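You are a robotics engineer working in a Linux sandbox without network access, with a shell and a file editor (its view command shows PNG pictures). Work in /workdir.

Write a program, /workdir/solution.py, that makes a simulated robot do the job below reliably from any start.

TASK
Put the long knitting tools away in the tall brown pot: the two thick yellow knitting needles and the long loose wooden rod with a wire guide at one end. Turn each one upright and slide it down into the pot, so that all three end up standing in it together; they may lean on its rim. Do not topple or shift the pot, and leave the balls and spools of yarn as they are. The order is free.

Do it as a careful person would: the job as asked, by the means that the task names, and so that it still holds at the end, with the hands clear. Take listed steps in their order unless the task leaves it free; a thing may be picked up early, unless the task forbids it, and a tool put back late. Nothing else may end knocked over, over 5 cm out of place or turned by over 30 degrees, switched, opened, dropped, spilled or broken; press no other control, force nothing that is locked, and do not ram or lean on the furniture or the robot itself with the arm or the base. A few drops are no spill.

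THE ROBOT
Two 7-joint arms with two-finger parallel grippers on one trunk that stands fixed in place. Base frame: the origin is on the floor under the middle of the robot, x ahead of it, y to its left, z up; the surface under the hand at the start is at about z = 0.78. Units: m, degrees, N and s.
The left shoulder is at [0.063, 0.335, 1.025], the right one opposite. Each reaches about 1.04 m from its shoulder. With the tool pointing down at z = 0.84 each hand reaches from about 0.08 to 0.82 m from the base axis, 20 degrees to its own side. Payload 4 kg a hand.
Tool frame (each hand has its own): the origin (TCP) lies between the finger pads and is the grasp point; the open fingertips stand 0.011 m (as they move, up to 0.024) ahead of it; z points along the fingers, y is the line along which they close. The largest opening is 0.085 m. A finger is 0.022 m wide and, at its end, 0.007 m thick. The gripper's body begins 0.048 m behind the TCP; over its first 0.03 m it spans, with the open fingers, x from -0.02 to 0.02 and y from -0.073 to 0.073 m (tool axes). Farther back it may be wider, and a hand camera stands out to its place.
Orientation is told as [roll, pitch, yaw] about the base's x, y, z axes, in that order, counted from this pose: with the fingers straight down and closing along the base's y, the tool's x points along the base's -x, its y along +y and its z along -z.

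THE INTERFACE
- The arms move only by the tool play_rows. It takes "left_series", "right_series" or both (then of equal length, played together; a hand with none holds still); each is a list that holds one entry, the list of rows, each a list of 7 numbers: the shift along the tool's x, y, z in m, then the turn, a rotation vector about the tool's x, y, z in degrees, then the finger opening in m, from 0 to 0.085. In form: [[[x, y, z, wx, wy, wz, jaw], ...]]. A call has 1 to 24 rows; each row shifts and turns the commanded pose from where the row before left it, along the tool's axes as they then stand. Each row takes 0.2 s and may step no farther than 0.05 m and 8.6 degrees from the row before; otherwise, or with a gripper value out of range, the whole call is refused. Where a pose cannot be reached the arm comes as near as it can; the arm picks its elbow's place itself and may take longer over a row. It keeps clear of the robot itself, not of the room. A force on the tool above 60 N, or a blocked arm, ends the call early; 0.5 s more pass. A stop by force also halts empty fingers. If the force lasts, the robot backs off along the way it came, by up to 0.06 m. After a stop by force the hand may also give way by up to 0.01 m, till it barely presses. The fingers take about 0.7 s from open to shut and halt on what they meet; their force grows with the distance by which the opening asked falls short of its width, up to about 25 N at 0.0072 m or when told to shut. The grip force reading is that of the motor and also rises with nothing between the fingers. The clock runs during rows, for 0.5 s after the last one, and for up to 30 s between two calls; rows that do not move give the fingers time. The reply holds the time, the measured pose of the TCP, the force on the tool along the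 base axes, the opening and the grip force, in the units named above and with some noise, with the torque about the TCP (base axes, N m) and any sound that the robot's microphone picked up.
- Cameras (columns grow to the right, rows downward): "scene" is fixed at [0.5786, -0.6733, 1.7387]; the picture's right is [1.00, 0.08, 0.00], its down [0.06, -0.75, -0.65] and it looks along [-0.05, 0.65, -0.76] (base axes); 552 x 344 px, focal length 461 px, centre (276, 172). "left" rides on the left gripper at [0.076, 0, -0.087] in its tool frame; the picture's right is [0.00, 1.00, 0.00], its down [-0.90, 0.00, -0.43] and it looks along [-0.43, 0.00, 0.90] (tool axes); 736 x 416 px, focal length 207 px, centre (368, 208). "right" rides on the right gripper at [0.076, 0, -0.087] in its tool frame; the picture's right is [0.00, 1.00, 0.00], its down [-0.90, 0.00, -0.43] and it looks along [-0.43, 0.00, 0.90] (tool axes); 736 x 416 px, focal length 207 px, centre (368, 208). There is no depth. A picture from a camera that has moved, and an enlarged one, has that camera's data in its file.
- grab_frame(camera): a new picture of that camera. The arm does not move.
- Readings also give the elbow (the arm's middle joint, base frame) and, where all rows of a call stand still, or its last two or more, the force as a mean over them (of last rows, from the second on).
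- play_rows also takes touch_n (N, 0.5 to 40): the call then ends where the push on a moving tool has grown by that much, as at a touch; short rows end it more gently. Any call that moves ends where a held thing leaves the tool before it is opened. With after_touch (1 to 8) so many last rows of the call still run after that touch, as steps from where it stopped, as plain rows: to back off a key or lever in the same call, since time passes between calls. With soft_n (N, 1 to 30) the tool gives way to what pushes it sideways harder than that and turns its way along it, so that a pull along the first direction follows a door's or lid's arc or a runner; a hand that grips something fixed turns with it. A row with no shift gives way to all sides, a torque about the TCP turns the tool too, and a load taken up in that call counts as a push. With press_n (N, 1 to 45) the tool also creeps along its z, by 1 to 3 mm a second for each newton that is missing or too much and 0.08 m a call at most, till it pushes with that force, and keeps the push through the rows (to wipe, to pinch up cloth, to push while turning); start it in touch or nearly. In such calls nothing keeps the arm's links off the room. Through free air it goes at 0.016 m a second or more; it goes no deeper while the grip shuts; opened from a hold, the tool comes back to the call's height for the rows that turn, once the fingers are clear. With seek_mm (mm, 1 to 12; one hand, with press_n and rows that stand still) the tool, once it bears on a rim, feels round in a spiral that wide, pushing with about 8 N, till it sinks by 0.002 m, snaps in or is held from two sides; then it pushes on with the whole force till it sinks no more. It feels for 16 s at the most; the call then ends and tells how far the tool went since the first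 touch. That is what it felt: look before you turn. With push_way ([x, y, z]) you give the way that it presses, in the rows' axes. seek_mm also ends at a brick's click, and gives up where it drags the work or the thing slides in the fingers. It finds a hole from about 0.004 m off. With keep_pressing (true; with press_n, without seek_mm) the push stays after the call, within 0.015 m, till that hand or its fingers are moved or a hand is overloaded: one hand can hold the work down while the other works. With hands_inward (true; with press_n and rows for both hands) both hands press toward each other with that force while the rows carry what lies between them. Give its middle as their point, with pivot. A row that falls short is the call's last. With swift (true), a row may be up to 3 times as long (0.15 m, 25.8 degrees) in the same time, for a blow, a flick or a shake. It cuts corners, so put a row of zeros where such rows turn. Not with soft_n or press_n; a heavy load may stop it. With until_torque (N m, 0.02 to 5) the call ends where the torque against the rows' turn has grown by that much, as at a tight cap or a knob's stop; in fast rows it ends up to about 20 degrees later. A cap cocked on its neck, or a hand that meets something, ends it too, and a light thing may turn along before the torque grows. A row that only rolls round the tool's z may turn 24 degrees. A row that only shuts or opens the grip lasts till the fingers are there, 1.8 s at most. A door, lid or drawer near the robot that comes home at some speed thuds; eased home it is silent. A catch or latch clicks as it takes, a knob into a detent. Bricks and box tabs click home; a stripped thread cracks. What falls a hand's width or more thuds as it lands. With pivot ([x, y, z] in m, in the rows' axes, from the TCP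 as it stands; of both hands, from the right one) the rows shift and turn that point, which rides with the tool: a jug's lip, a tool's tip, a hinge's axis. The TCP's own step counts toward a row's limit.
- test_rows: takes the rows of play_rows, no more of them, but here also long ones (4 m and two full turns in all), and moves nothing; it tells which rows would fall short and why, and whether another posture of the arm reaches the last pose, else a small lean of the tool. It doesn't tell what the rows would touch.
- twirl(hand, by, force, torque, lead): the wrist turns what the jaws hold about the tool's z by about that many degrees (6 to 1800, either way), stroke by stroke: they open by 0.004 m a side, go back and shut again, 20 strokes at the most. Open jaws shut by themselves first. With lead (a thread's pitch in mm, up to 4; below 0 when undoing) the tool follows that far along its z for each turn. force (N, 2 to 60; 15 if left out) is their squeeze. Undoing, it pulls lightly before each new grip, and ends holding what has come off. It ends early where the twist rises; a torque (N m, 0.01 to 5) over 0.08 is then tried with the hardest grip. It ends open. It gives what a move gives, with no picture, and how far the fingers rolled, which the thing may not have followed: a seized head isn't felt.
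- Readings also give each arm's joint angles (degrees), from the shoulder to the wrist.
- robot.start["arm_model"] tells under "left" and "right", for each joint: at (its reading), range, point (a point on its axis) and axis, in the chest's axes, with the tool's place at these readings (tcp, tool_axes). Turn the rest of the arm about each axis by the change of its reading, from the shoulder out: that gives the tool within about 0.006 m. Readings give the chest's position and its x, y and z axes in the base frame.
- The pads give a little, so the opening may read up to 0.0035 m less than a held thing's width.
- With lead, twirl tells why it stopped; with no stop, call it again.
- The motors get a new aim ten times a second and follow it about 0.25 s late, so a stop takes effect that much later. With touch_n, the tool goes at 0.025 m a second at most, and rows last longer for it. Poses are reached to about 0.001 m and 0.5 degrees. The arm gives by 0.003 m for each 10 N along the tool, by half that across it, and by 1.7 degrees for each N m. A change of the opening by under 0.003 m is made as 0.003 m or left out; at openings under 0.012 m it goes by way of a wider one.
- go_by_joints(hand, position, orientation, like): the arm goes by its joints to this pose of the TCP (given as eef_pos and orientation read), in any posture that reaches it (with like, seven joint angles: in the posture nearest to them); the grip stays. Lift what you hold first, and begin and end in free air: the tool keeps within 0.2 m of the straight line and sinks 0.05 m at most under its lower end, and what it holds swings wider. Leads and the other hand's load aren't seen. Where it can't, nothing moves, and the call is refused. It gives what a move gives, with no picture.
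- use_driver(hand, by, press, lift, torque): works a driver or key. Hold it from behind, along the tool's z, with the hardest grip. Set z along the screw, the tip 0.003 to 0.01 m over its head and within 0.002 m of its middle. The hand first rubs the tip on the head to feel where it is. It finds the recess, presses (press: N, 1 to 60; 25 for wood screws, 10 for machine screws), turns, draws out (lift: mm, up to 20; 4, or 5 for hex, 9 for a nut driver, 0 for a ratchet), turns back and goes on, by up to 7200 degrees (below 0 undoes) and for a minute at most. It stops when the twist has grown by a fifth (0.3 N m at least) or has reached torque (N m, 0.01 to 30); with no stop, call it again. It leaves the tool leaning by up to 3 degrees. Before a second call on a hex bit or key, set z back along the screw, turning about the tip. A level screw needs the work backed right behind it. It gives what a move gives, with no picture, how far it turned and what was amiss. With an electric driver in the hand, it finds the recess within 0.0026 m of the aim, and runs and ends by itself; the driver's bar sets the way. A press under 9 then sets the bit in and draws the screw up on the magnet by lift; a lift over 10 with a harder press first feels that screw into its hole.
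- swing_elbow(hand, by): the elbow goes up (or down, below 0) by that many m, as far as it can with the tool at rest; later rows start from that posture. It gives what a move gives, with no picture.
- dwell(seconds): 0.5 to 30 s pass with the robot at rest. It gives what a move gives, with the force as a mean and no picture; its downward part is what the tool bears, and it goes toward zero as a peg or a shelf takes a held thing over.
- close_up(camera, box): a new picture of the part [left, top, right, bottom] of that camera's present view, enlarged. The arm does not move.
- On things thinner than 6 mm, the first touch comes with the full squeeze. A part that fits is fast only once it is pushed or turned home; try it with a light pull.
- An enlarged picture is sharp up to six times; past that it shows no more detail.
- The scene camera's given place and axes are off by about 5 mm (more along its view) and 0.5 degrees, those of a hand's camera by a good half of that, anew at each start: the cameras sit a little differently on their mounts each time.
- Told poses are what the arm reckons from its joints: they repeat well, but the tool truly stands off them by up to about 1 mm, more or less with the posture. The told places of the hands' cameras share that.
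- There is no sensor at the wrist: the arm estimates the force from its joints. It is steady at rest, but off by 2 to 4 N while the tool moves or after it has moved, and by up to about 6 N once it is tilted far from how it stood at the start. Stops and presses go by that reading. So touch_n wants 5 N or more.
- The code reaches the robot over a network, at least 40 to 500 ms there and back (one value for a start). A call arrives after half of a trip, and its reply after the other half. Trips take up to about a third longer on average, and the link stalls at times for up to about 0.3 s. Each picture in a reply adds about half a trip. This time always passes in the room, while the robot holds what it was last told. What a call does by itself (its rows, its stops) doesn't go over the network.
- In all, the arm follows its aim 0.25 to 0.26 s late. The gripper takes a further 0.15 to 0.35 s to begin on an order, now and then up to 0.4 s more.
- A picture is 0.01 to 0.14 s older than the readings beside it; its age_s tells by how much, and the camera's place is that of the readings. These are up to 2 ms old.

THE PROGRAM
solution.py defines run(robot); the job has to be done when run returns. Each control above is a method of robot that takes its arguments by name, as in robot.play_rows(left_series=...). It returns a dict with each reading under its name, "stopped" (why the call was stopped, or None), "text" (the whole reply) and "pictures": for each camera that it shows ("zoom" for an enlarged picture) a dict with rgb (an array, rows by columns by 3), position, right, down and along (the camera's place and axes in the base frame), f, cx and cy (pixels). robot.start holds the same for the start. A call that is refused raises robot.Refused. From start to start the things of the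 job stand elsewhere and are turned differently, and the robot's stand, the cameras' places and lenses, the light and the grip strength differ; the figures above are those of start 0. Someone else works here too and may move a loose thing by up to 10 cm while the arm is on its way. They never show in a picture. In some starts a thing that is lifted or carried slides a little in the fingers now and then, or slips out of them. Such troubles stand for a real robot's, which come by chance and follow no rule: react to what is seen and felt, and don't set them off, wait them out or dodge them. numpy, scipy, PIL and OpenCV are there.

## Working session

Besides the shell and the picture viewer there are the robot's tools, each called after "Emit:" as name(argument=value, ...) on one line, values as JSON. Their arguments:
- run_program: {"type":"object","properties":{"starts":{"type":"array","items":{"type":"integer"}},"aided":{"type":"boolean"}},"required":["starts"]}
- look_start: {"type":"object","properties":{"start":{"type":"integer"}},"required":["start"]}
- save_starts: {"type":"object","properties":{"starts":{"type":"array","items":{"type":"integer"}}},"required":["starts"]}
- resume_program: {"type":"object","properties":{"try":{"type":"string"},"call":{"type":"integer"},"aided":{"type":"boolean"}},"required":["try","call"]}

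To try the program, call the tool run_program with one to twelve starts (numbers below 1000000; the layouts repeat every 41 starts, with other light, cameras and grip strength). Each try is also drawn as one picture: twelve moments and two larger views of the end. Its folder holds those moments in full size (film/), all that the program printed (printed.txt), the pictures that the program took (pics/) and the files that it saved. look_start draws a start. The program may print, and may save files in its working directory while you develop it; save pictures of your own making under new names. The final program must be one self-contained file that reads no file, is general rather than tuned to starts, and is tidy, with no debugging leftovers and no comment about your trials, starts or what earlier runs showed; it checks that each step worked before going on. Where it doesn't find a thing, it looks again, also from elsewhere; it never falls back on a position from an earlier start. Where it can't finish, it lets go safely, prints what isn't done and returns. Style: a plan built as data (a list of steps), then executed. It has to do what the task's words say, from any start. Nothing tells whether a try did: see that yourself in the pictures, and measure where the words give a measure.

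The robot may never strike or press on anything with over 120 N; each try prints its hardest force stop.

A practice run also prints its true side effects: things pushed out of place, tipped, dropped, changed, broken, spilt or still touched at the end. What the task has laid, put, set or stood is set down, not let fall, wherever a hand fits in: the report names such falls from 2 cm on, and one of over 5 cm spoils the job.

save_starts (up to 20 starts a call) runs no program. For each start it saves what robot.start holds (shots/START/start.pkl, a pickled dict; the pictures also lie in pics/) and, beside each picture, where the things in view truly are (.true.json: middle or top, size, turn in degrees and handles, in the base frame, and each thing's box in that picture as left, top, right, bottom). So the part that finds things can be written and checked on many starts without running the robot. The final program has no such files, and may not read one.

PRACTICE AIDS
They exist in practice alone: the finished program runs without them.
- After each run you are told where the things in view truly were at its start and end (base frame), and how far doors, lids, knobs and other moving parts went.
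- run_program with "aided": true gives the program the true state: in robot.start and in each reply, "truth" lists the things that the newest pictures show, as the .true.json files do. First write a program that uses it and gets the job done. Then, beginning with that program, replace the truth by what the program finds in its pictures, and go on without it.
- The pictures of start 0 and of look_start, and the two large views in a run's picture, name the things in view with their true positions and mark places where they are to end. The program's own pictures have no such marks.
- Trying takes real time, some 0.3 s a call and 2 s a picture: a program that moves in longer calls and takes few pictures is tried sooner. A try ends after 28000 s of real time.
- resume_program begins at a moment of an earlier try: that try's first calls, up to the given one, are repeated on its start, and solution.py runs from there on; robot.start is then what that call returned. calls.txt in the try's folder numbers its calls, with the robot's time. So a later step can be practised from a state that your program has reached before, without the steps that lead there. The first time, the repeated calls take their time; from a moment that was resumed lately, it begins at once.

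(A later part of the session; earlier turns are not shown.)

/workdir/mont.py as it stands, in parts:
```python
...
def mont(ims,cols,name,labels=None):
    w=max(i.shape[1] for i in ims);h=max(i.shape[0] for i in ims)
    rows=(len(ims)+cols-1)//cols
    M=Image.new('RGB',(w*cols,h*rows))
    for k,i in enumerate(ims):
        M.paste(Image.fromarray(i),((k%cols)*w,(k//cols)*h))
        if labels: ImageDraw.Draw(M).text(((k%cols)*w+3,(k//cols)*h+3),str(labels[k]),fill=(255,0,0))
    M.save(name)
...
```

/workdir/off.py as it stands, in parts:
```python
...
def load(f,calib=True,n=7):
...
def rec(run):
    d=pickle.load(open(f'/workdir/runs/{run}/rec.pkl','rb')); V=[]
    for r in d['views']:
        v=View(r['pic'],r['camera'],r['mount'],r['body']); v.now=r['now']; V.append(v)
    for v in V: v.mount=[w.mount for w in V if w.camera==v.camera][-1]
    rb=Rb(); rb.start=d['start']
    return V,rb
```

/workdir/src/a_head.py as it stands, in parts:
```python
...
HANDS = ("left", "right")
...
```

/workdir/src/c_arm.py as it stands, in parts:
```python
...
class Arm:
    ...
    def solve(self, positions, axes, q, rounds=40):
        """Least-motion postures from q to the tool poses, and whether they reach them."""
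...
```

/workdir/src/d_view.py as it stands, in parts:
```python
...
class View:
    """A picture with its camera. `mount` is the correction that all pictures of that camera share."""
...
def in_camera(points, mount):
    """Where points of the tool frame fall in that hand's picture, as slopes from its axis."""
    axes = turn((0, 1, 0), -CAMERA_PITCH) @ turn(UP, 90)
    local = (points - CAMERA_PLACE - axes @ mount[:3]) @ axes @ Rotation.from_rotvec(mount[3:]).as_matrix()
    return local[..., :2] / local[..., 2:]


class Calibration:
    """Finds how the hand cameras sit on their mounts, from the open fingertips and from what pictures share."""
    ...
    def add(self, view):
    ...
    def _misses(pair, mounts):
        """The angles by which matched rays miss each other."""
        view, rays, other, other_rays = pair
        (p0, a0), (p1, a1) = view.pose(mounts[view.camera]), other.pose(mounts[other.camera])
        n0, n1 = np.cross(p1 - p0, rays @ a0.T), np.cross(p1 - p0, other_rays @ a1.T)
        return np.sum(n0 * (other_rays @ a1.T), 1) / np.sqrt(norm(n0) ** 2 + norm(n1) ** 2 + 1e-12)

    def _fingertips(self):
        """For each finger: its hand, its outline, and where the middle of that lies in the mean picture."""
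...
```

```bash
cd /workdir; awk '/standing.*\[2, 0\]/{f=1} f' runs/025_start310/log.txt | grep -v marks | cut -c1-230 | head -90
```

```text
[32 cpu 42] standing <kni foot [ 0.437 -0.137  0.803] top [ 0.449 -0.26   1.166] h -85 el 71> <kni foot [ 0.434 -0.162  0.803] top [ 0.53  -0.165  1.175] h -2 el 76> [2, 0]
[32 cpu 42] STEP choose 243.1
[32 cpu 44] grasp left (0, 1, 0.04) low down 1.0 own 2.66 total 3.87 [ 35.0807  15.0752 -33.6741 112.285   10.3747  55.5335 -98.4125]
[32 cpu 44] STEP look_closely 243.1
[35 cpu 46] wooden rod guesses 13 excess [0.55]
[35 cpu 47] close <woo foot [0.196 0.006 0.809] top [0.489 0.138 0.806] h 24 el -0>
[35 cpu 49] grasp right (0, 1, 0.04)  down 0.91 own 4.04 total 7.68 [ 59.1832  42.6198 -36.1499  72.9894  29.6336  95.9943 -68.0425]
[35 cpu 50] STEP take 277.9
[36 cpu 50] recheck 0.72 [ 0.0083 -0.0041  0.0027] [ 0.0006  0.0128 -0.0053]
[36 cpu 50] left -0.01 [-0.0027  0.0029 -0.0018] 0.016881932544459556
[36 cpu 50] width 0.0
[36 cpu 50] SETBACK the fingers did not close on the wooden rod
[40 cpu 54] pot score 1.7778572323324384
[40 cpu 54] SETBACK the pot was not found
[44 cpu 55] pot score 1.8191914576531727
[44 cpu 55] pot [ 0.4436 -0.1618  0.    ]
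[44 cpu 56] wooden rod guesses 28 excess [0.49 0.07 0.21 0.17]
[44 cpu 56] wooden rod guesses 28 excess [0.48 0.21 0.17]
[47 cpu 58] knitting needle guesses 78 excess [0.18 0.2 ]
[47 cpu 58] standing <kni foot [ 0.412 -0.177  0.802] top [ 0.544 -0.156  1.162] h 9 el 70> <kni foot [ 0.446 -0.132  0.794] top [ 0.452 -0.26   1.156] h -87 el 70> [2, 0]
[47 cpu 58] lying <woo foot [0.474 0.134 0.787] top [ 0.184 -0.003  0.782] h -155 el -1>
[47 cpu 58] STEP choose 370.8
[47 cpu 59] grasp left (0, 1, 0.04) low down 1.0 own 2.63 total 3.58 [  38.8408   16.215   -31.3563  111.28     11.2052   55.3583 -100.9009]
[47 cpu 59] STEP look_closely 370.8
[50 cpu 59] wooden rod guesses 14 excess [0.56]
[50 cpu 59] close <woo foot [ 0.204 -0.005  0.81 ] top [0.494 0.133 0.805] h 25 el -1>
[50 cpu 61] SETBACK no grasp on the wooden rod was found
[54 cpu 62] pot score 2.20669141105884
[54 cpu 62] pot [ 0.4427 -0.1627  0.    ]
[54 cpu 63] wooden rod guesses 40 excess [0.3  0.22 0.12 0.12]
[54 cpu 63] wooden rod guesses 40 excess [0.3  0.2  0.12]
[57 cpu 64] knitting needle guesses 19 excess [0.29 0.21]
[57 cpu 64] standing <kni foot [ 0.445 -0.148  0.797] top [ 0.539 -0.159  1.169] h -7 el 76> <kni foot [ 0.454 -0.129  0.8  ] top [ 0.449 -0.263  1.159] h -92 el 69> [2, 0]
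[57 cpu 64] lying <woo foot [0.478 0.136 0.787] top [ 0.188 -0.001  0.781] h -155 el -1>
[57 cpu 64] STEP choose 426.3
[57 cpu 66] grasp left (0, 1, 0.04) low down 1.0 own 4.12 total 5.09 [ 43.099   15.3957 -25.4038 111.3679   9.2754  55.076  -98.4135]
[57 cpu 66] STEP look_closely 426.3
[60 cpu 66] wooden rod guesses 13 excess [0.56]
[60 cpu 66] close <woo foot [ 0.203 -0.005  0.81 ] top [0.493 0.133 0.805] h 25 el -1>
[60 cpu 67] grasp right (0, -1, 0.06) low down 0.81 own 7.1 total 11.07 [  56.3771   20.9725   48.4438  115.9797  -50.3165   75.7282 -136.2343]
[60 cpu 67] STEP take 453.3
[61 cpu 68] recheck 0.89 [-0.0028 -0.0013  0.0002] [-0.0027 -0.0011  0.0003]
[61 cpu 68] stopped right 472.4 stopped in row 17 (right hand): the force on the tool changed by as much as was asked; the commanded pose now lies on the row's line, as far along as  [-1.6, -1.1, -1.2]
[61 cpu 68] left 0.0002 [ 0.0017 -0.0026 -0.0022] 0.018683121893502002
[61 cpu 68] width 0.0
[61 cpu 68] SETBACK the fingers did not close on the wooden rod
[65 cpu 69] pot score 1.7915815656436955
[65 cpu 69] SETBACK the pot was not found
[69 cpu 70] pot score 1.7111673661159408
[69 cpu 70] SETBACK the pot was not found
[73 cpu 72] pot score 1.8066741439780796
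[73 cpu 72] pot [ 0.4426 -0.1617  0.    ]
[73 cpu 73] wooden rod guesses 25 excess [ 0.59 -0.11  0.13  0.1 ]
[73 cpu 73] wooden rod guesses 25 excess [0.58 0.19 0.07]
[76 cpu 75] knitting needle guesses 128 excess [0.11 0.01]
[76 cpu 75] standing <kni foot [ 0.426 -0.165  0.803] top [ 0.53  -0.162  1.173] h 1 el 74> <kni foot [ 0.446 -0.134  0.802] top [ 0.451 -0.265  1.163] h -88 el 70> [2, 0]
[76 cpu 75] lying <woo foot [0.472 0.137 0.786] top [ 0.183 -0.002  0.782] h -154 el -1>
[76 cpu 75] STEP choose 600.4
[76 cpu 77] grasp left (0, -1, 0.04) low down 1.0 own 4.34 total 5.4 [ 36.8743  16.384  -33.6427 111.4959  11.7746  55.3829  78.2229]
[76 cpu 77] STEP look_closely 600.4
[79 cpu 78] wooden rod guesses 13 excess [0.54]
[79 cpu 78] close <woo foot [0.465 0.134 0.811] top [ 0.174 -0.003  0.807] h -155 el -1>
[79 cpu 78] SETBACK no grasp on the wooden rod was found
[83 cpu 80] pot score 1.6991462688418706
[83 cpu 80] SETBACK the pot was not found
[87 cpu 80] pot score 1.564290015886007
[87 cpu 80] SETBACK the pot was not found
[91 cpu 82] pot score 1.8052631295800454
[91 cpu 82] pot [ 0.4407 -0.1625  0.    ]
[91 cpu 83] wooden rod guesses 43 excess [0.31 0.16 0.09 0.05]
[91 cpu 83] wooden rod guesses 43 excess [0.41 0.16 0.09]
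[94 cpu 85] knitting needle guesses 78 excess [0.3]
[94 cpu 85] standing <kni foot [ 0.442 -0.151  0.803] top [ 0.532 -0.165  1.176] h -9 el 76> <kni foot [ 0.444 -0.135  0.802] top [ 0.449 -0.266  1.163] h -88 el 70> [2, 0]
[94 cpu 85] lying <woo foot [0.479 0.136 0.788] top [ 0.189 -0.001  0.783] h -155 el -1>
[94 cpu 85] STEP choose 725.7
[94 cpu 86] grasp left (0, -1, 0.06) low down 1.0 own 2.81 total 3.74 [ 34.9679  16.4521 -31.239  110.8823  11.2979  55.4799  83.0578]
[94 cpu 86] STEP look_closely 725.7
[97 cpu 86] wooden rod guesses 15 excess [0.54 0.02]
[97 cpu 86] close <woo foot [0.47  0.137 0.809] top [ 0.18  -0.     0.808] h -155 el -0>
[97 cpu 87] SETBACK no grasp on the wooden rod was found
[101 cpu 88] pot score 1.634931710191692
[101 cpu 88] SETBACK the pot was not found
[105 cpu 89] pot score 1.6758754860088112
[105 cpu 89] SETBACK the pot was not found
[105 cpu 89] END 808.1
```

```bash
cd /workdir && awk '/standing.*\[2, 0\]/{f=1} f' runs/025_start292/log.txt | grep -v marks | cut -c1-230 | head -42
```

```text
[32 cpu 42] standing <kni foot [ 0.445 -0.145  0.8  ] top [ 0.469 -0.211  1.178] h -69 el 80> <kni foot [ 0.429 -0.156  0.803] top [ 0.519 -0.198  1.174] h -25 el 75> [2, 0]
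[32 cpu 42] STEP choose 243.1
[32 cpu 45] grasp left (0, -1, 0.04) low down 1.0 own 2.84 total 4.08 [ 34.5014  14.9232 -33.5522 111.7042   9.7583  56.1595  82.6499]
[32 cpu 45] STEP look_closely 243.1
[32 cpu 45] tight [0.0729 0.0196 0.0637 0.1557 0.4194] [0.0729 0.076  0.076  0.22   0.1003]
[35 cpu 46] wooden rod guesses 13 excess [0.53]
[35 cpu 46] close <woo foot [0.473 0.141 0.788] top [0.182 0.006 0.787] h -155 el -0>
[35 cpu 48] grasp left (0, -1, 0.04)  down 1.0 own 1.66 total 2.56 [ 32.9416  14.911  -34.6658 111.4776   8.9492  56.4693  83.5466]
[35 cpu 48] STEP take 270.2
[36 cpu 48] recheck 0.88 [ 0.0048  0.0039 -0.0001] [ 0.0052  0.0031 -0.0001]
[36 cpu 48] left 0.0007 [-0.0005  0.0003 -0.0001] 0.016426453663393965
[36 cpu 48] stopped left 281.3 stopped in row 2 (left hand): the held thing left the tool; the commanded pose is now the measured one [0.1, -1.3, 0.2]
[36 cpu 48] width 0.0
[36 cpu 48] SETBACK the fingers did not close on the wooden rod
[40 cpu 51] pot score 2.3325688284469974
[40 cpu 51] pot [ 0.4412 -0.1613  0.    ]
[40 cpu 52] wooden rod guesses 35 excess [0.48 0.12 0.02]
[43 cpu 54] knitting needle guesses 165 excess [0.35 0.3 ]
[43 cpu 54] standing <kni foot [ 0.445 -0.146  0.8  ] top [ 0.468 -0.21   1.178] h -71 el 80> <kni foot [ 0.424 -0.166  0.797] top [ 0.518 -0.193  1.169] h -16 el 75> [2, 0]
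[43 cpu 54] lying <woo foot [0.481 0.125 0.792] top [ 0.189 -0.009  0.79 ] h -155 el -0>
[43 cpu 54] STEP choose 335.1
[43 cpu 56] grasp left (0, 1, 0.06) low down 1.0 own 2.65 total 3.98 [ 48.7766  14.7796 -13.636  109.3694   4.4975  56.3156 -89.0641]
[43 cpu 56] STEP look_closely 335.1
[46 cpu 56] wooden rod guesses 13 excess [0.52]
[46 cpu 56] close <woo foot [ 0.167 -0.018  0.789] top [0.459 0.116 0.788] h 25 el -0>
[46 cpu 57] grasp left (0, 1, 0.04) low down 1.0 own 2.65 total 3.48 [ 54.7186  14.6757 -15.0989 109.9037   5.1016  56.0428 -96.5692]
[46 cpu 57] STEP take 354.8
[47 cpu 57] recheck 0.82 [0.0101 0.0067 0.0001] [0.0109 0.0051 0.0001]
[47 cpu 57] stopped left 366.5 stopped in row 18 (left hand): the force on the tool changed by as much as was asked; the commanded pose now lies on the row's line, as far along as t [-0.1, 2.0, 0.4]
[47 cpu 57] left -0.0003 [-0.0005 -0.0003 -0.0054] 0.013061529329901895
[47 cpu 57] width 0.0172
[47 cpu 57] STEP lift 369.2
[47 cpu 57] STEP carry 373.6
[47 cpu 57] tight [0.0459 0.076  0.076  0.206  0.4406] [0.0729 0.076  0.0153 0.2222 0.3107]
[47 cpu 58] STEP watch 381.9
[50 cpu 58] pot score 2.12821917822448
[50 cpu 58] pot [ 0.4393 -0.1608  0.    ]
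[50 cpu 59] wooden rod guesses 20 excess [0.51]
[50 cpu 59] held <woo foot [ 0.442 -0.164  1.035] top [ 0.442 -0.162  1.355] h 94 el 90> [ 0.0002 -0.0028  0.0002] [ 0.0003 -0.0004 -0.0008]
[50 cpu 59] STEP lower 397.8
[50 cpu 59] way in [-0.018  0.014  0.785] [-0.01   0.018  0.98 ] [-0.0073  0.0223  0.98  ] room 0.007408739718026003 0.0014835616612440868 0.03660794738940254
[51 cpu 59] pot score 1.7417387011022691
```

View /workdir/runs/025_start310/film.png

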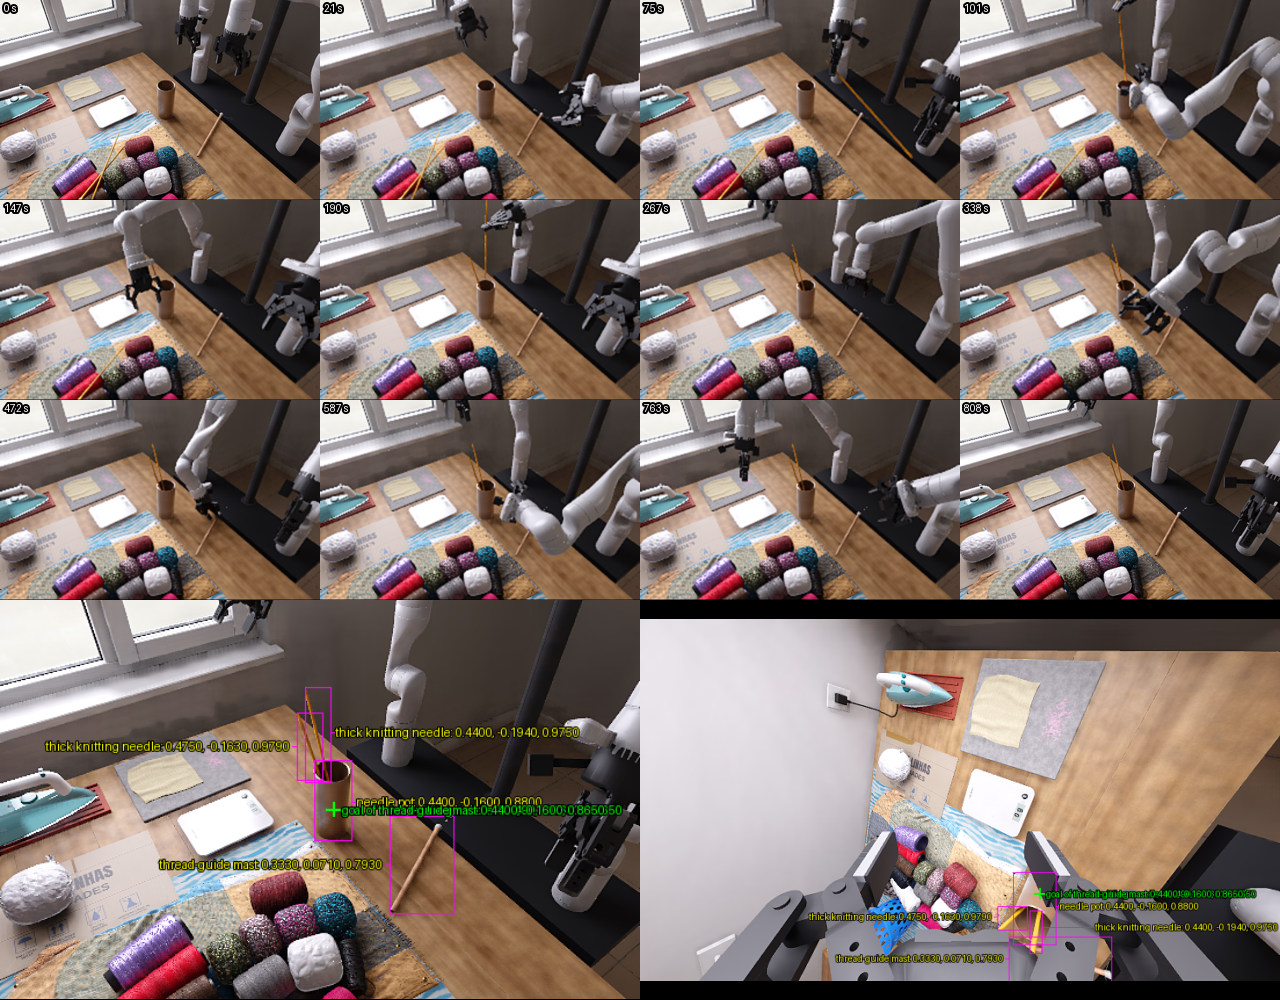

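```bash
cd /workdir && cat > t69.py <<'E'
import pickle,numpy as np,sys,glob
np.set_printoptions(precision=2,suppress=True,linewidth=200)
d=pickle.load(open('runs/025_start310/rec.pkl','rb'))
last={}
for i,r in enumerate(d['views']):
    m=r['mount']; k=r['camera']
    if k not in last or np.abs(last[k]-m).max()>1e-6: print(i,k,m[:3]*1000,np.degrees(m[3:]),r['pic']['f'],r['pic']['rgb'].shape)
    last[k]=m
print('--- final mounts of other runs')
for f in sorted(glob.glob('runs/02[345]_*/rec.pkl')):
    d=pickle.load(open(f,'rb')); last={r['camera']:r['mount'] for r in d['views']}
    print(f[5:18],*[np.r_[last[k][:3]*1000,np.degrees(last[k][3:])] for k in ('left','right')])
E
python3 t69.py; grep "pot score\|close\|lying" runs/025_start310/log.txt | head -24 | cut -c1-220
```

```text
0 left [0. 0. 0.] [0. 0. 0.] 207.2 (416, 736, 3)
1 right [0. 0. 0.] [0. 0. 0.] 207.2 (416, 736, 3)
6 right [-0.18 -2.56  2.33] [ 0.   -0.21  0.17] 207.2 (416, 736, 3)
9 right [-0.13 -2.32  2.18] [ 0.04 -0.21  0.29] 207.2 (416, 736, 3)
10 left [ 13.05   1.7  -22.84] [-0.36 -0.47  1.15] 258.9 (416, 736, 3)
22 right [-0.22 -2.3   2.12] [ 0.07 -0.19  0.24] 207.2 (416, 736, 3)
23 left [ 13.25   2.23 -23.92] [-0.33 -0.5   1.31] 478.1 (416, 736, 3)
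35 right [-0.2  -2.2   2.07] [ 0.07 -0.2   0.25] 207.2 (416, 736, 3)
36 left [ 12.13   2.08 -23.7 ] [-0.33 -0.17  0.75] 207.2 (416, 736, 3)
40 left [ 13.74   2.18 -23.62] [-0.24 -0.68  0.65] 207.2 (416, 736, 3)
42 right [-0.23 -1.99  2.08] [ 0.05 -0.22  0.24] 207.2 (416, 736, 3)
--- final mounts of other runs
023_start124/ [ 1.06 -1.71  5.28 -0.13 -0.55  0.26] [-3.04 -0.62  1.84  0.04 -0.15  0.23]
023_start132/ [-0.14 -0.2   2.63  0.05 -0.06 -0.21] [ 1.44  0.75  2.24  0.22  0.01 -0.19]
023_start133/ [ 1.89  0.87 -1.95  0.06 -0.14 -0.22] [-2.11  0.61  2.82 -0.02  0.15  0.  ]
023_start137/ [-1.65 -3.05  1.77 -0.05 -0.25 -0.39] [ 2.51 -0.88 -2.98 -0.26  0.02  0.19]
023_start143/ [ 0.39 -0.22  4.29 -0.27  0.16 -0.25] [-2.62 -1.63  0.3  -0.05 -0.13  0.17]
023_start152/ [-0.5  -3.72  2.64  0.08  0.12 -0.02] [-3.92  0.8  -6.03 -0.22  0.23  0.15]
023_start153/ [-1.52 -2.91  3.18 -0.16 -0.22  0.09] [ 0.78 -0.13 -4.36 -0.02 -0.   -0.49]
023_start174/ [-1.2  -0.54  3.39 -0.09 -0.06  0.11] [-2.82 -2.85  2.5  -0.07 -0.04 -0.02]
023_start175/ [ 2.11 -1.05  3.12  0.12 -0.75 -0.21] [-1.62  1.65  0.58 -0.2   0.08  0.1 ]
023_start183/ [-0.55  0.23  0.68 -0.18 -0.34  0.12] [ 0.8  -2.66 -0.42 -0.08  0.28 -0.36]
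024_start123/ [-1.71 -0.74 -4.83 -0.09  0.32 -0.01] [ 3.05 -0.22  1.16 -0.16  0.34  0.02]
024_start145/ [-3.31 -2.59  0.08 -0.16 -0.23 -0.24] [-0.57 -0.12  5.76  0.07  0.31 -0.26]
024_start165/ [ 1.74 -0.83  1.1  -0.02 -0.27  0.25] [-0.46 -1.68 -2.41 -0.15  0.09  0.1 ]
024_start194/ [ 2.79 -2.54 -4.26 -0.56  0.18  0.18] [-1.39 -1.14  0.8   0.07 -0.03 -0.39]
024_start215/ [-0.15 -1.93  4.69 -0.27 -0.02  0.13] [ 1.22 -1.93  5.98  0.03 -0.05  0.28]
024_start216/ [-1.11 -1.46 -1.51  0.26 -0.17  0.57] [ 1.3  -2.37 -1.2   0.28  0.18 -0.01]
024_start224/ [-0.02 -1.48  2.57 -0.05 -0.31 -0.  ] [ 1.09 -1.72  3.14  0.3   0.21 -0.09]
024_start235/ [ 0.57 -1.92  8.46 -0.02 -0.04  0.13] [-1.25 -0.6   0.75  0.06 -0.04 -0.  ]
024_start257/ [ 0.63  3.48 -3.86  0.17 -0.25  0.34] [ 2.62 -4.63 -0.67 -0.2  -0.1   0.18]
024_start265/ [ 0.01 -1.65 -5.15  0.22  0.03 -0.27] [ 0.41  2.33 -1.45  0.07 -0.08 -0.11]
025_start287/ [-0.27 -1.78  0.04  0.04 -0.08 -0.17] [-0.46 -1.12  3.96 -0.15  0.12  0.05]
025_start290/ [ 2.23 -0.92  3.41 -0.14 -0.42  0.03] [-3.52 -5.77  8.1   0.35  0.13 -0.05]
025_start292/ [ 1.62 -2.18  3.55  0.04  0.12 -0.14] [-1.3   1.06 -2.34 -0.05 -0.08  0.12]
025_start294/ [-1.91 -1.16  1.8   0.15 -0.24  0.23] [ 0.89 -1.36  2.46 -0.03  0.17 -0.19]
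025_start296/ [ 1.59  1.3   3.46 -0.01 -0.26  0.08] [ 0.26 -2.16  0.57 -0.02  0.41 -0.39]
025_start299/ [ 1.87 -0.24 -1.75 -0.32  0.01 -0.03] [ 0.36 -0.25  5.52  0.27  0.05 -0.37]
025_start302/ [ 0.14 -3.12  4.5  -0.16  0.35  0.03] [ 0.24 -0.14  0.52  0.15 -0.02 -0.07]
025_start305/ [-1.58 -1.46  0.11  0.17 -0.06 -0.28] [-3.6  -0.37  2.65  0.07  0.1  -0.23]
025_start307/ [ 1.11  1.49 -2.23  0.37 -0.15  0.05] [-2.43  0.92 -2.14  0.05  0.36  0.27]
025_start310/ [ 13.74   2.18 -23.62  -0.24  -0.68   0.65] [-0.23 -1.99  2.08  0.05 -0.22  0.24]
025_start313/ [-1.63 -1.84 -0.61  0.16 -0.33  0.13] [-1.68 -2.22  2.35  0.21 -0.04  0.3 ]
025_start316/ [ 1.92 -1.51 -2.14 -0.18 -0.27  0.15] [ 0.21  0.04 -0.66 -0.14  0.06 -0.09]
[2 cpu 0] pot score 2.30660775550326
[6 cpu 3] pot score 2.2912361091042523
[6 cpu 9] lying <woo foot [0.475 0.141 0.788] top [0.183 0.008 0.787] h -155 el -0> <kni foot [1.005 0.162 0.867] top [ 0.738 -0.114  0.856] h -134 el -2> <kni foot [1.    0.106 0.896] top [ 0.692 -0.101  0.796] h -146 e
[6 cpu 13] STEP look_closely 21.4
[9 cpu 15] close <kni foot [ 0.732 -0.122  0.854] top [0.999 0.154 0.867] h 46 el 2> <kni foot [ 0.683 -0.108  0.79 ] top [0.99  0.098 0.893] h 34 el 16>
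[13 cpu 21] pot score 2.3568916460898914
[14 cpu 26] pot score 2.2219757666954627
[15 cpu 27] pot score 2.0561656346544623
[18 cpu 27] pot score 1.9944700487157596
[19 cpu 30] STEP look_closely 132.2
[22 cpu 32] close <kni foot [0.993 0.099 0.894] top [ 0.686 -0.109  0.795] h -146 el -15>
[26 cpu 38] pot score 2.0632869086095265
[27 cpu 41] pot score 1.959057155624032
[28 cpu 41] pot score 1.858115792181343
[31 cpu 41] pot score 1.9406214169891816
[32 cpu 44] STEP look_closely 243.1
[35 cpu 47] close <woo foot [0.196 0.006 0.809] top [0.489 0.138 0.806] h 24 el -0>
[36 cpu 50] SETBACK the fingers did not close on the wooden rod
[40 cpu 54] pot score 1.7778572323324384
[44 cpu 55] pot score 1.8191914576531727
[47 cpu 58] lying <woo foot [0.474 0.134 0.787] top [ 0.184 -0.003  0.782] h -155 el -1>
[47 cpu 59] STEP look_closely 370.8
[50 cpu 59] close <woo foot [ 0.204 -0.005  0.81 ] top [0.494 0.133 0.805] h 25 el -1>
[54 cpu 62] pot score 2.20669141105884
```

```bash
cd /workdir && grep -h "close <woo" runs/02[0-5]_*/log.txt | python3 -c "
import sys,re,numpy as np
z=[[float(x) for x in re.findall(r'\[([^\]]*)\]',l)[k].split()][2] for l in sys.stdin for k in (1,2)]
z=np.array(z).reshape(-1,2).mean(1); print(np.sort(np.round(z,3)))"; cat mont.py | head -30
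```

```text
[0.784 0.784 0.784 0.784 0.785 0.786 0.786 0.786 0.786 0.786 0.786 0.786
 0.786 0.786 0.786 0.786 0.786 0.786 0.786 0.786 0.787 0.787 0.787 0.787
 0.787 0.787 0.787 0.787 0.787 0.787 0.788 0.788 0.788 0.788 0.788 0.788
 0.788 0.788 0.788 0.788 0.788 0.788 0.788 0.788 0.788 0.788 0.788 0.788
 0.788 0.788 0.788 0.788 0.788 0.788 0.788 0.788 0.788 0.788 0.788 0.789
 0.789 0.789 0.789 0.79  0.808 0.808 0.808 0.808 0.809]
import pickle,numpy as np,sys
from PIL import Image,ImageDraw
def mont(ims,cols,name,labels=None):
    w=max(i.shape[1] for i in ims);h=max(i.shape[0] for i in ims)
    rows=(len(ims)+cols-1)//cols
    M=Image.new('RGB',(w*cols,h*rows))
    for k,i in enumerate(ims):
        M.paste(Image.fromarray(i),((k%cols)*w,(k//cols)*h))
        if labels: ImageDraw.Draw(M).text(((k%cols)*w+3,(k//cols)*h+3),str(labels[k]),fill=(255,0,0))
    M.save(name)
if __name__=='__main__':
    for g in range(3):
        ss=range(g*12,min(31,g*12+12))
        mont([pickle.load(open(f'shots/{s}/start.pkl','rb'))['pictures']['scene']['rgb'] for s in ss],3,f'v/scene{g}.png',list(ss))
```

```bash
cd /workdir && cat > t70.py <<'E'
import off,sys
from off import *
from mont import mont
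import cv2
run=sys.argv[1]
d=pickle.load(open(f'runs/{run}/rec.pkl','rb')); cal=Calibration()
V=[View(r['pic'],r['camera'],cal.mounts[r['camera']],r['body']) for r in d['views'][:6]]
for v in V: cal.add(v)
ims=[]
tips=list(cal._fingertips())
for hand in HANDS:
    vs=[v for v in V if v.camera==hand]
    mean=np.mean([v.rgb for v in vs],0).astype(np.uint8)
    for src in [mean]+[v.rgb for v in vs]:
        im=cv2.resize(src[230:400,220:520],None,fx=2,fy=2,interpolation=cv2.INTER_CUBIC)
        if src is mean:
          for h,o,seen in tips:
            if h!=hand: continue
            c=in_camera(o,np.zeros(6)); sh=(seen-c.mean(0))*vs[0].f; print(h,o[0],sh)
            for s,col in ((0,(0,255,0)),(sh,(255,0,0))):
                p=((c*vs[0].f+vs[0].centre+s-(220,230)+.5)*2-.5)
                cv2.polylines(im,[np.round(p*16).astype(np.int32)],False,col,1,cv2.LINE_AA,4)
        ims.append(im)
mont([ims[i] for i in (0,4,1,2,3,5)],2,'v/tips.png')
E
python3 t70.py 025_start310
```

```text
left [ 0.011 -0.048  0.01 ] [-5.25 -0.75]
left [0.011 0.048 0.01 ] [-8.75 -1.  ]
right [ 0.011 -0.048  0.01 ] [0.   5.75]
right [0.011 0.048 0.01 ] [2.75 5.  ]
```

View /workdir/v/tips.png

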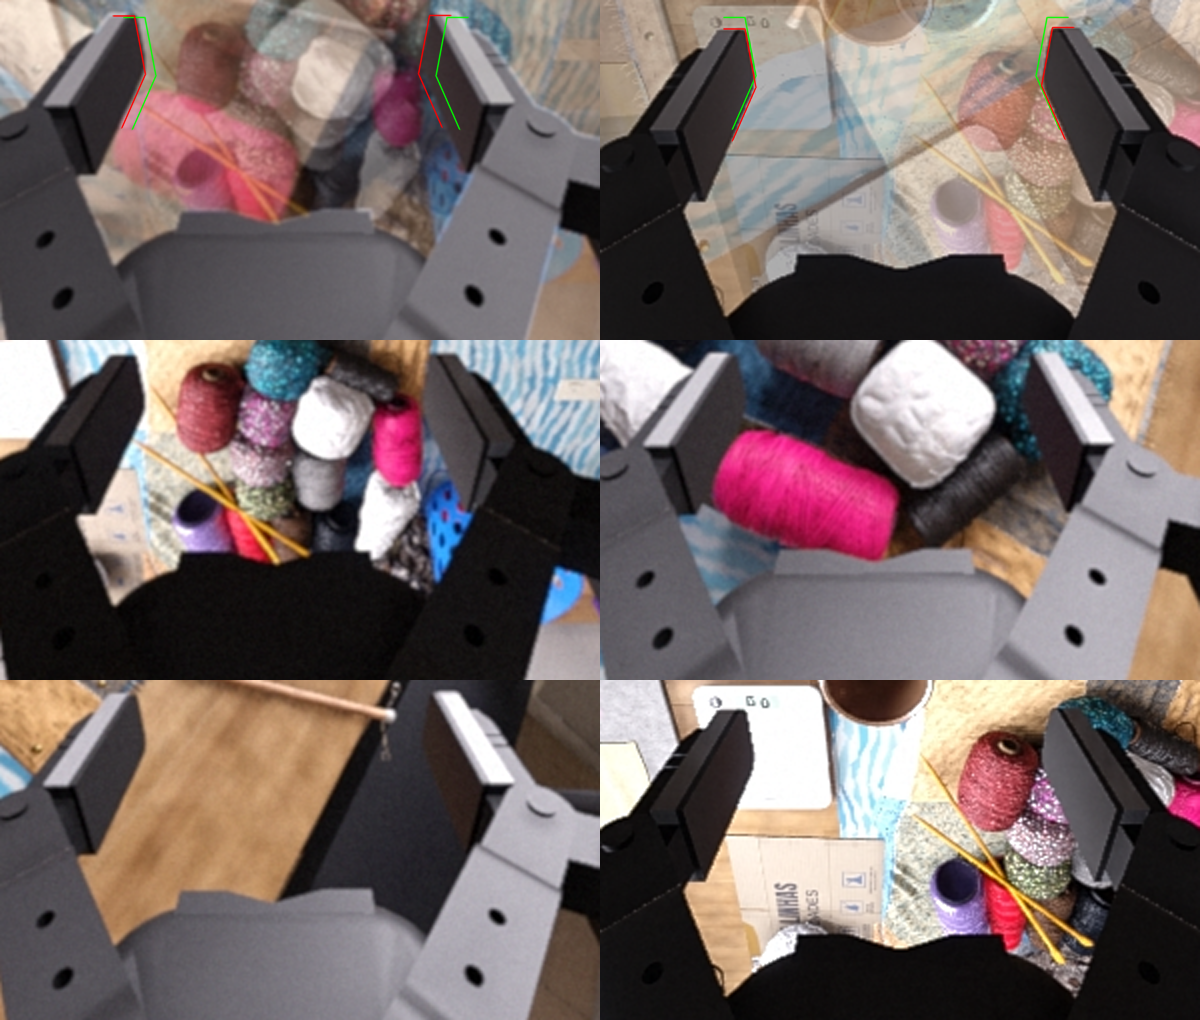

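```bash
cd /workdir && cat > t71.py <<'E'
import off,sys
from off import *
run=sys.argv[1]
d=pickle.load(open(f'runs/{run}/rec.pkl','rb')); cal=Calibration()
V=[View(r['pic'],r['camera'],cal.mounts[r['camera']],r['body']) for r in d['views'][:6]]
for v in V: cal.add(v)
print([(V.index(a),V.index(b),len(r)) for a,r,b,_ in cal.pairs])
old=cal._fingertips
def ft():
    out=list(old())
    print('mounts',*[np.r_[m[:3]*1000,np.degrees(m[3:])] for m in cal.mounts.values()])
    print('  shifts',*[(s-in_camera(o,np.zeros(6)).mean(0))*207.2 for h,o,s in out])
    return out
cal._fingertips=ft
cal.solve(); ft()
print([np.round(np.median(np.abs(cal._misses(p,cal.mounts)))*1000,1) for p in cal.pairs])
E
python3 t71.py 025_start310; python3 t71.py 025_start313; ls runs/*/rec.pkl | wc -l; nproc
```

```text
[(1, 0, 60), (3, 0, 45), (3, 2, 44), (4, 0, 13), (4, 1, 21), (4, 2, 21), (5, 0, 22), (5, 1, 24), (5, 3, 18), (5, 4, 60)]
mounts [0. 0. 0. 0. 0. 0.] [0. 0. 0. 0. 0. 0.]
  shifts [-5.25 -0.75] [-8.75 -1.  ] [0.   5.75] [2.75 5.  ]
mounts [ 4.171 -0.635 -2.508 -0.255 -0.021  0.264] [-0.153 -2.414  1.995  0.002 -0.23   0.145]
  shifts [-4.984 -1.366] [-9.503 -1.557] [-0.257  6.206] [3.016 5.48 ]
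mounts [ 4.33  -0.492 -3.257 -0.255 -0.016  0.271] [-0.178 -2.565  2.335  0.005 -0.213  0.17 ]
  shifts [-4.746 -1.432] [-23.481 -12.142] [-0.244  6.206] [3.01  5.396]
[np.float64(1.0), np.float64(0.9), np.float64(1.3), np.float64(0.8), np.float64(1.0), np.float64(1.2), np.float64(1.8), np.float64(0.7), np.float64(2.1), np.float64(0.7)]
[(1, 0, 60), (2, 0, 16), (3, 0, 46), (3, 1, 12), (3, 2, 60), (4, 0, 28), (4, 1, 35), (4, 2, 26), (5, 0, 21), (5, 1, 21), (5, 4, 60)]
mounts [0. 0. 0. 0. 0. 0.] [0. 0. 0. 0. 0. 0.]
  shifts [5.   5.75] [4.   1.25] [2.   6.25] [4.75 5.25]
mounts [-1.729 -1.793 -0.869  0.164 -0.317  0.126] [-1.625 -2.048  1.877  0.237 -0.027  0.29 ]
  shifts [5.275 5.498] [4.    1.385] [1.978 6.415] [5.009 5.628]
mounts [-1.87  -1.891 -1.057  0.142 -0.289  0.133] [-1.701 -2.221  2.075  0.224 -0.016  0.309]
  shifts [5.296 5.516] [4.002 1.362] [1.965 6.562] [5.016 5.713]
[np.float64(0.8), np.float64(0.9), np.float64(0.8), np.float64(1.7), np.float64(0.7), np.float64(1.5), np.float64(0.6), np.float64(2.3), np.float64(1.5), np.float64(1.0), np.float64(0.6)]
122
2
```

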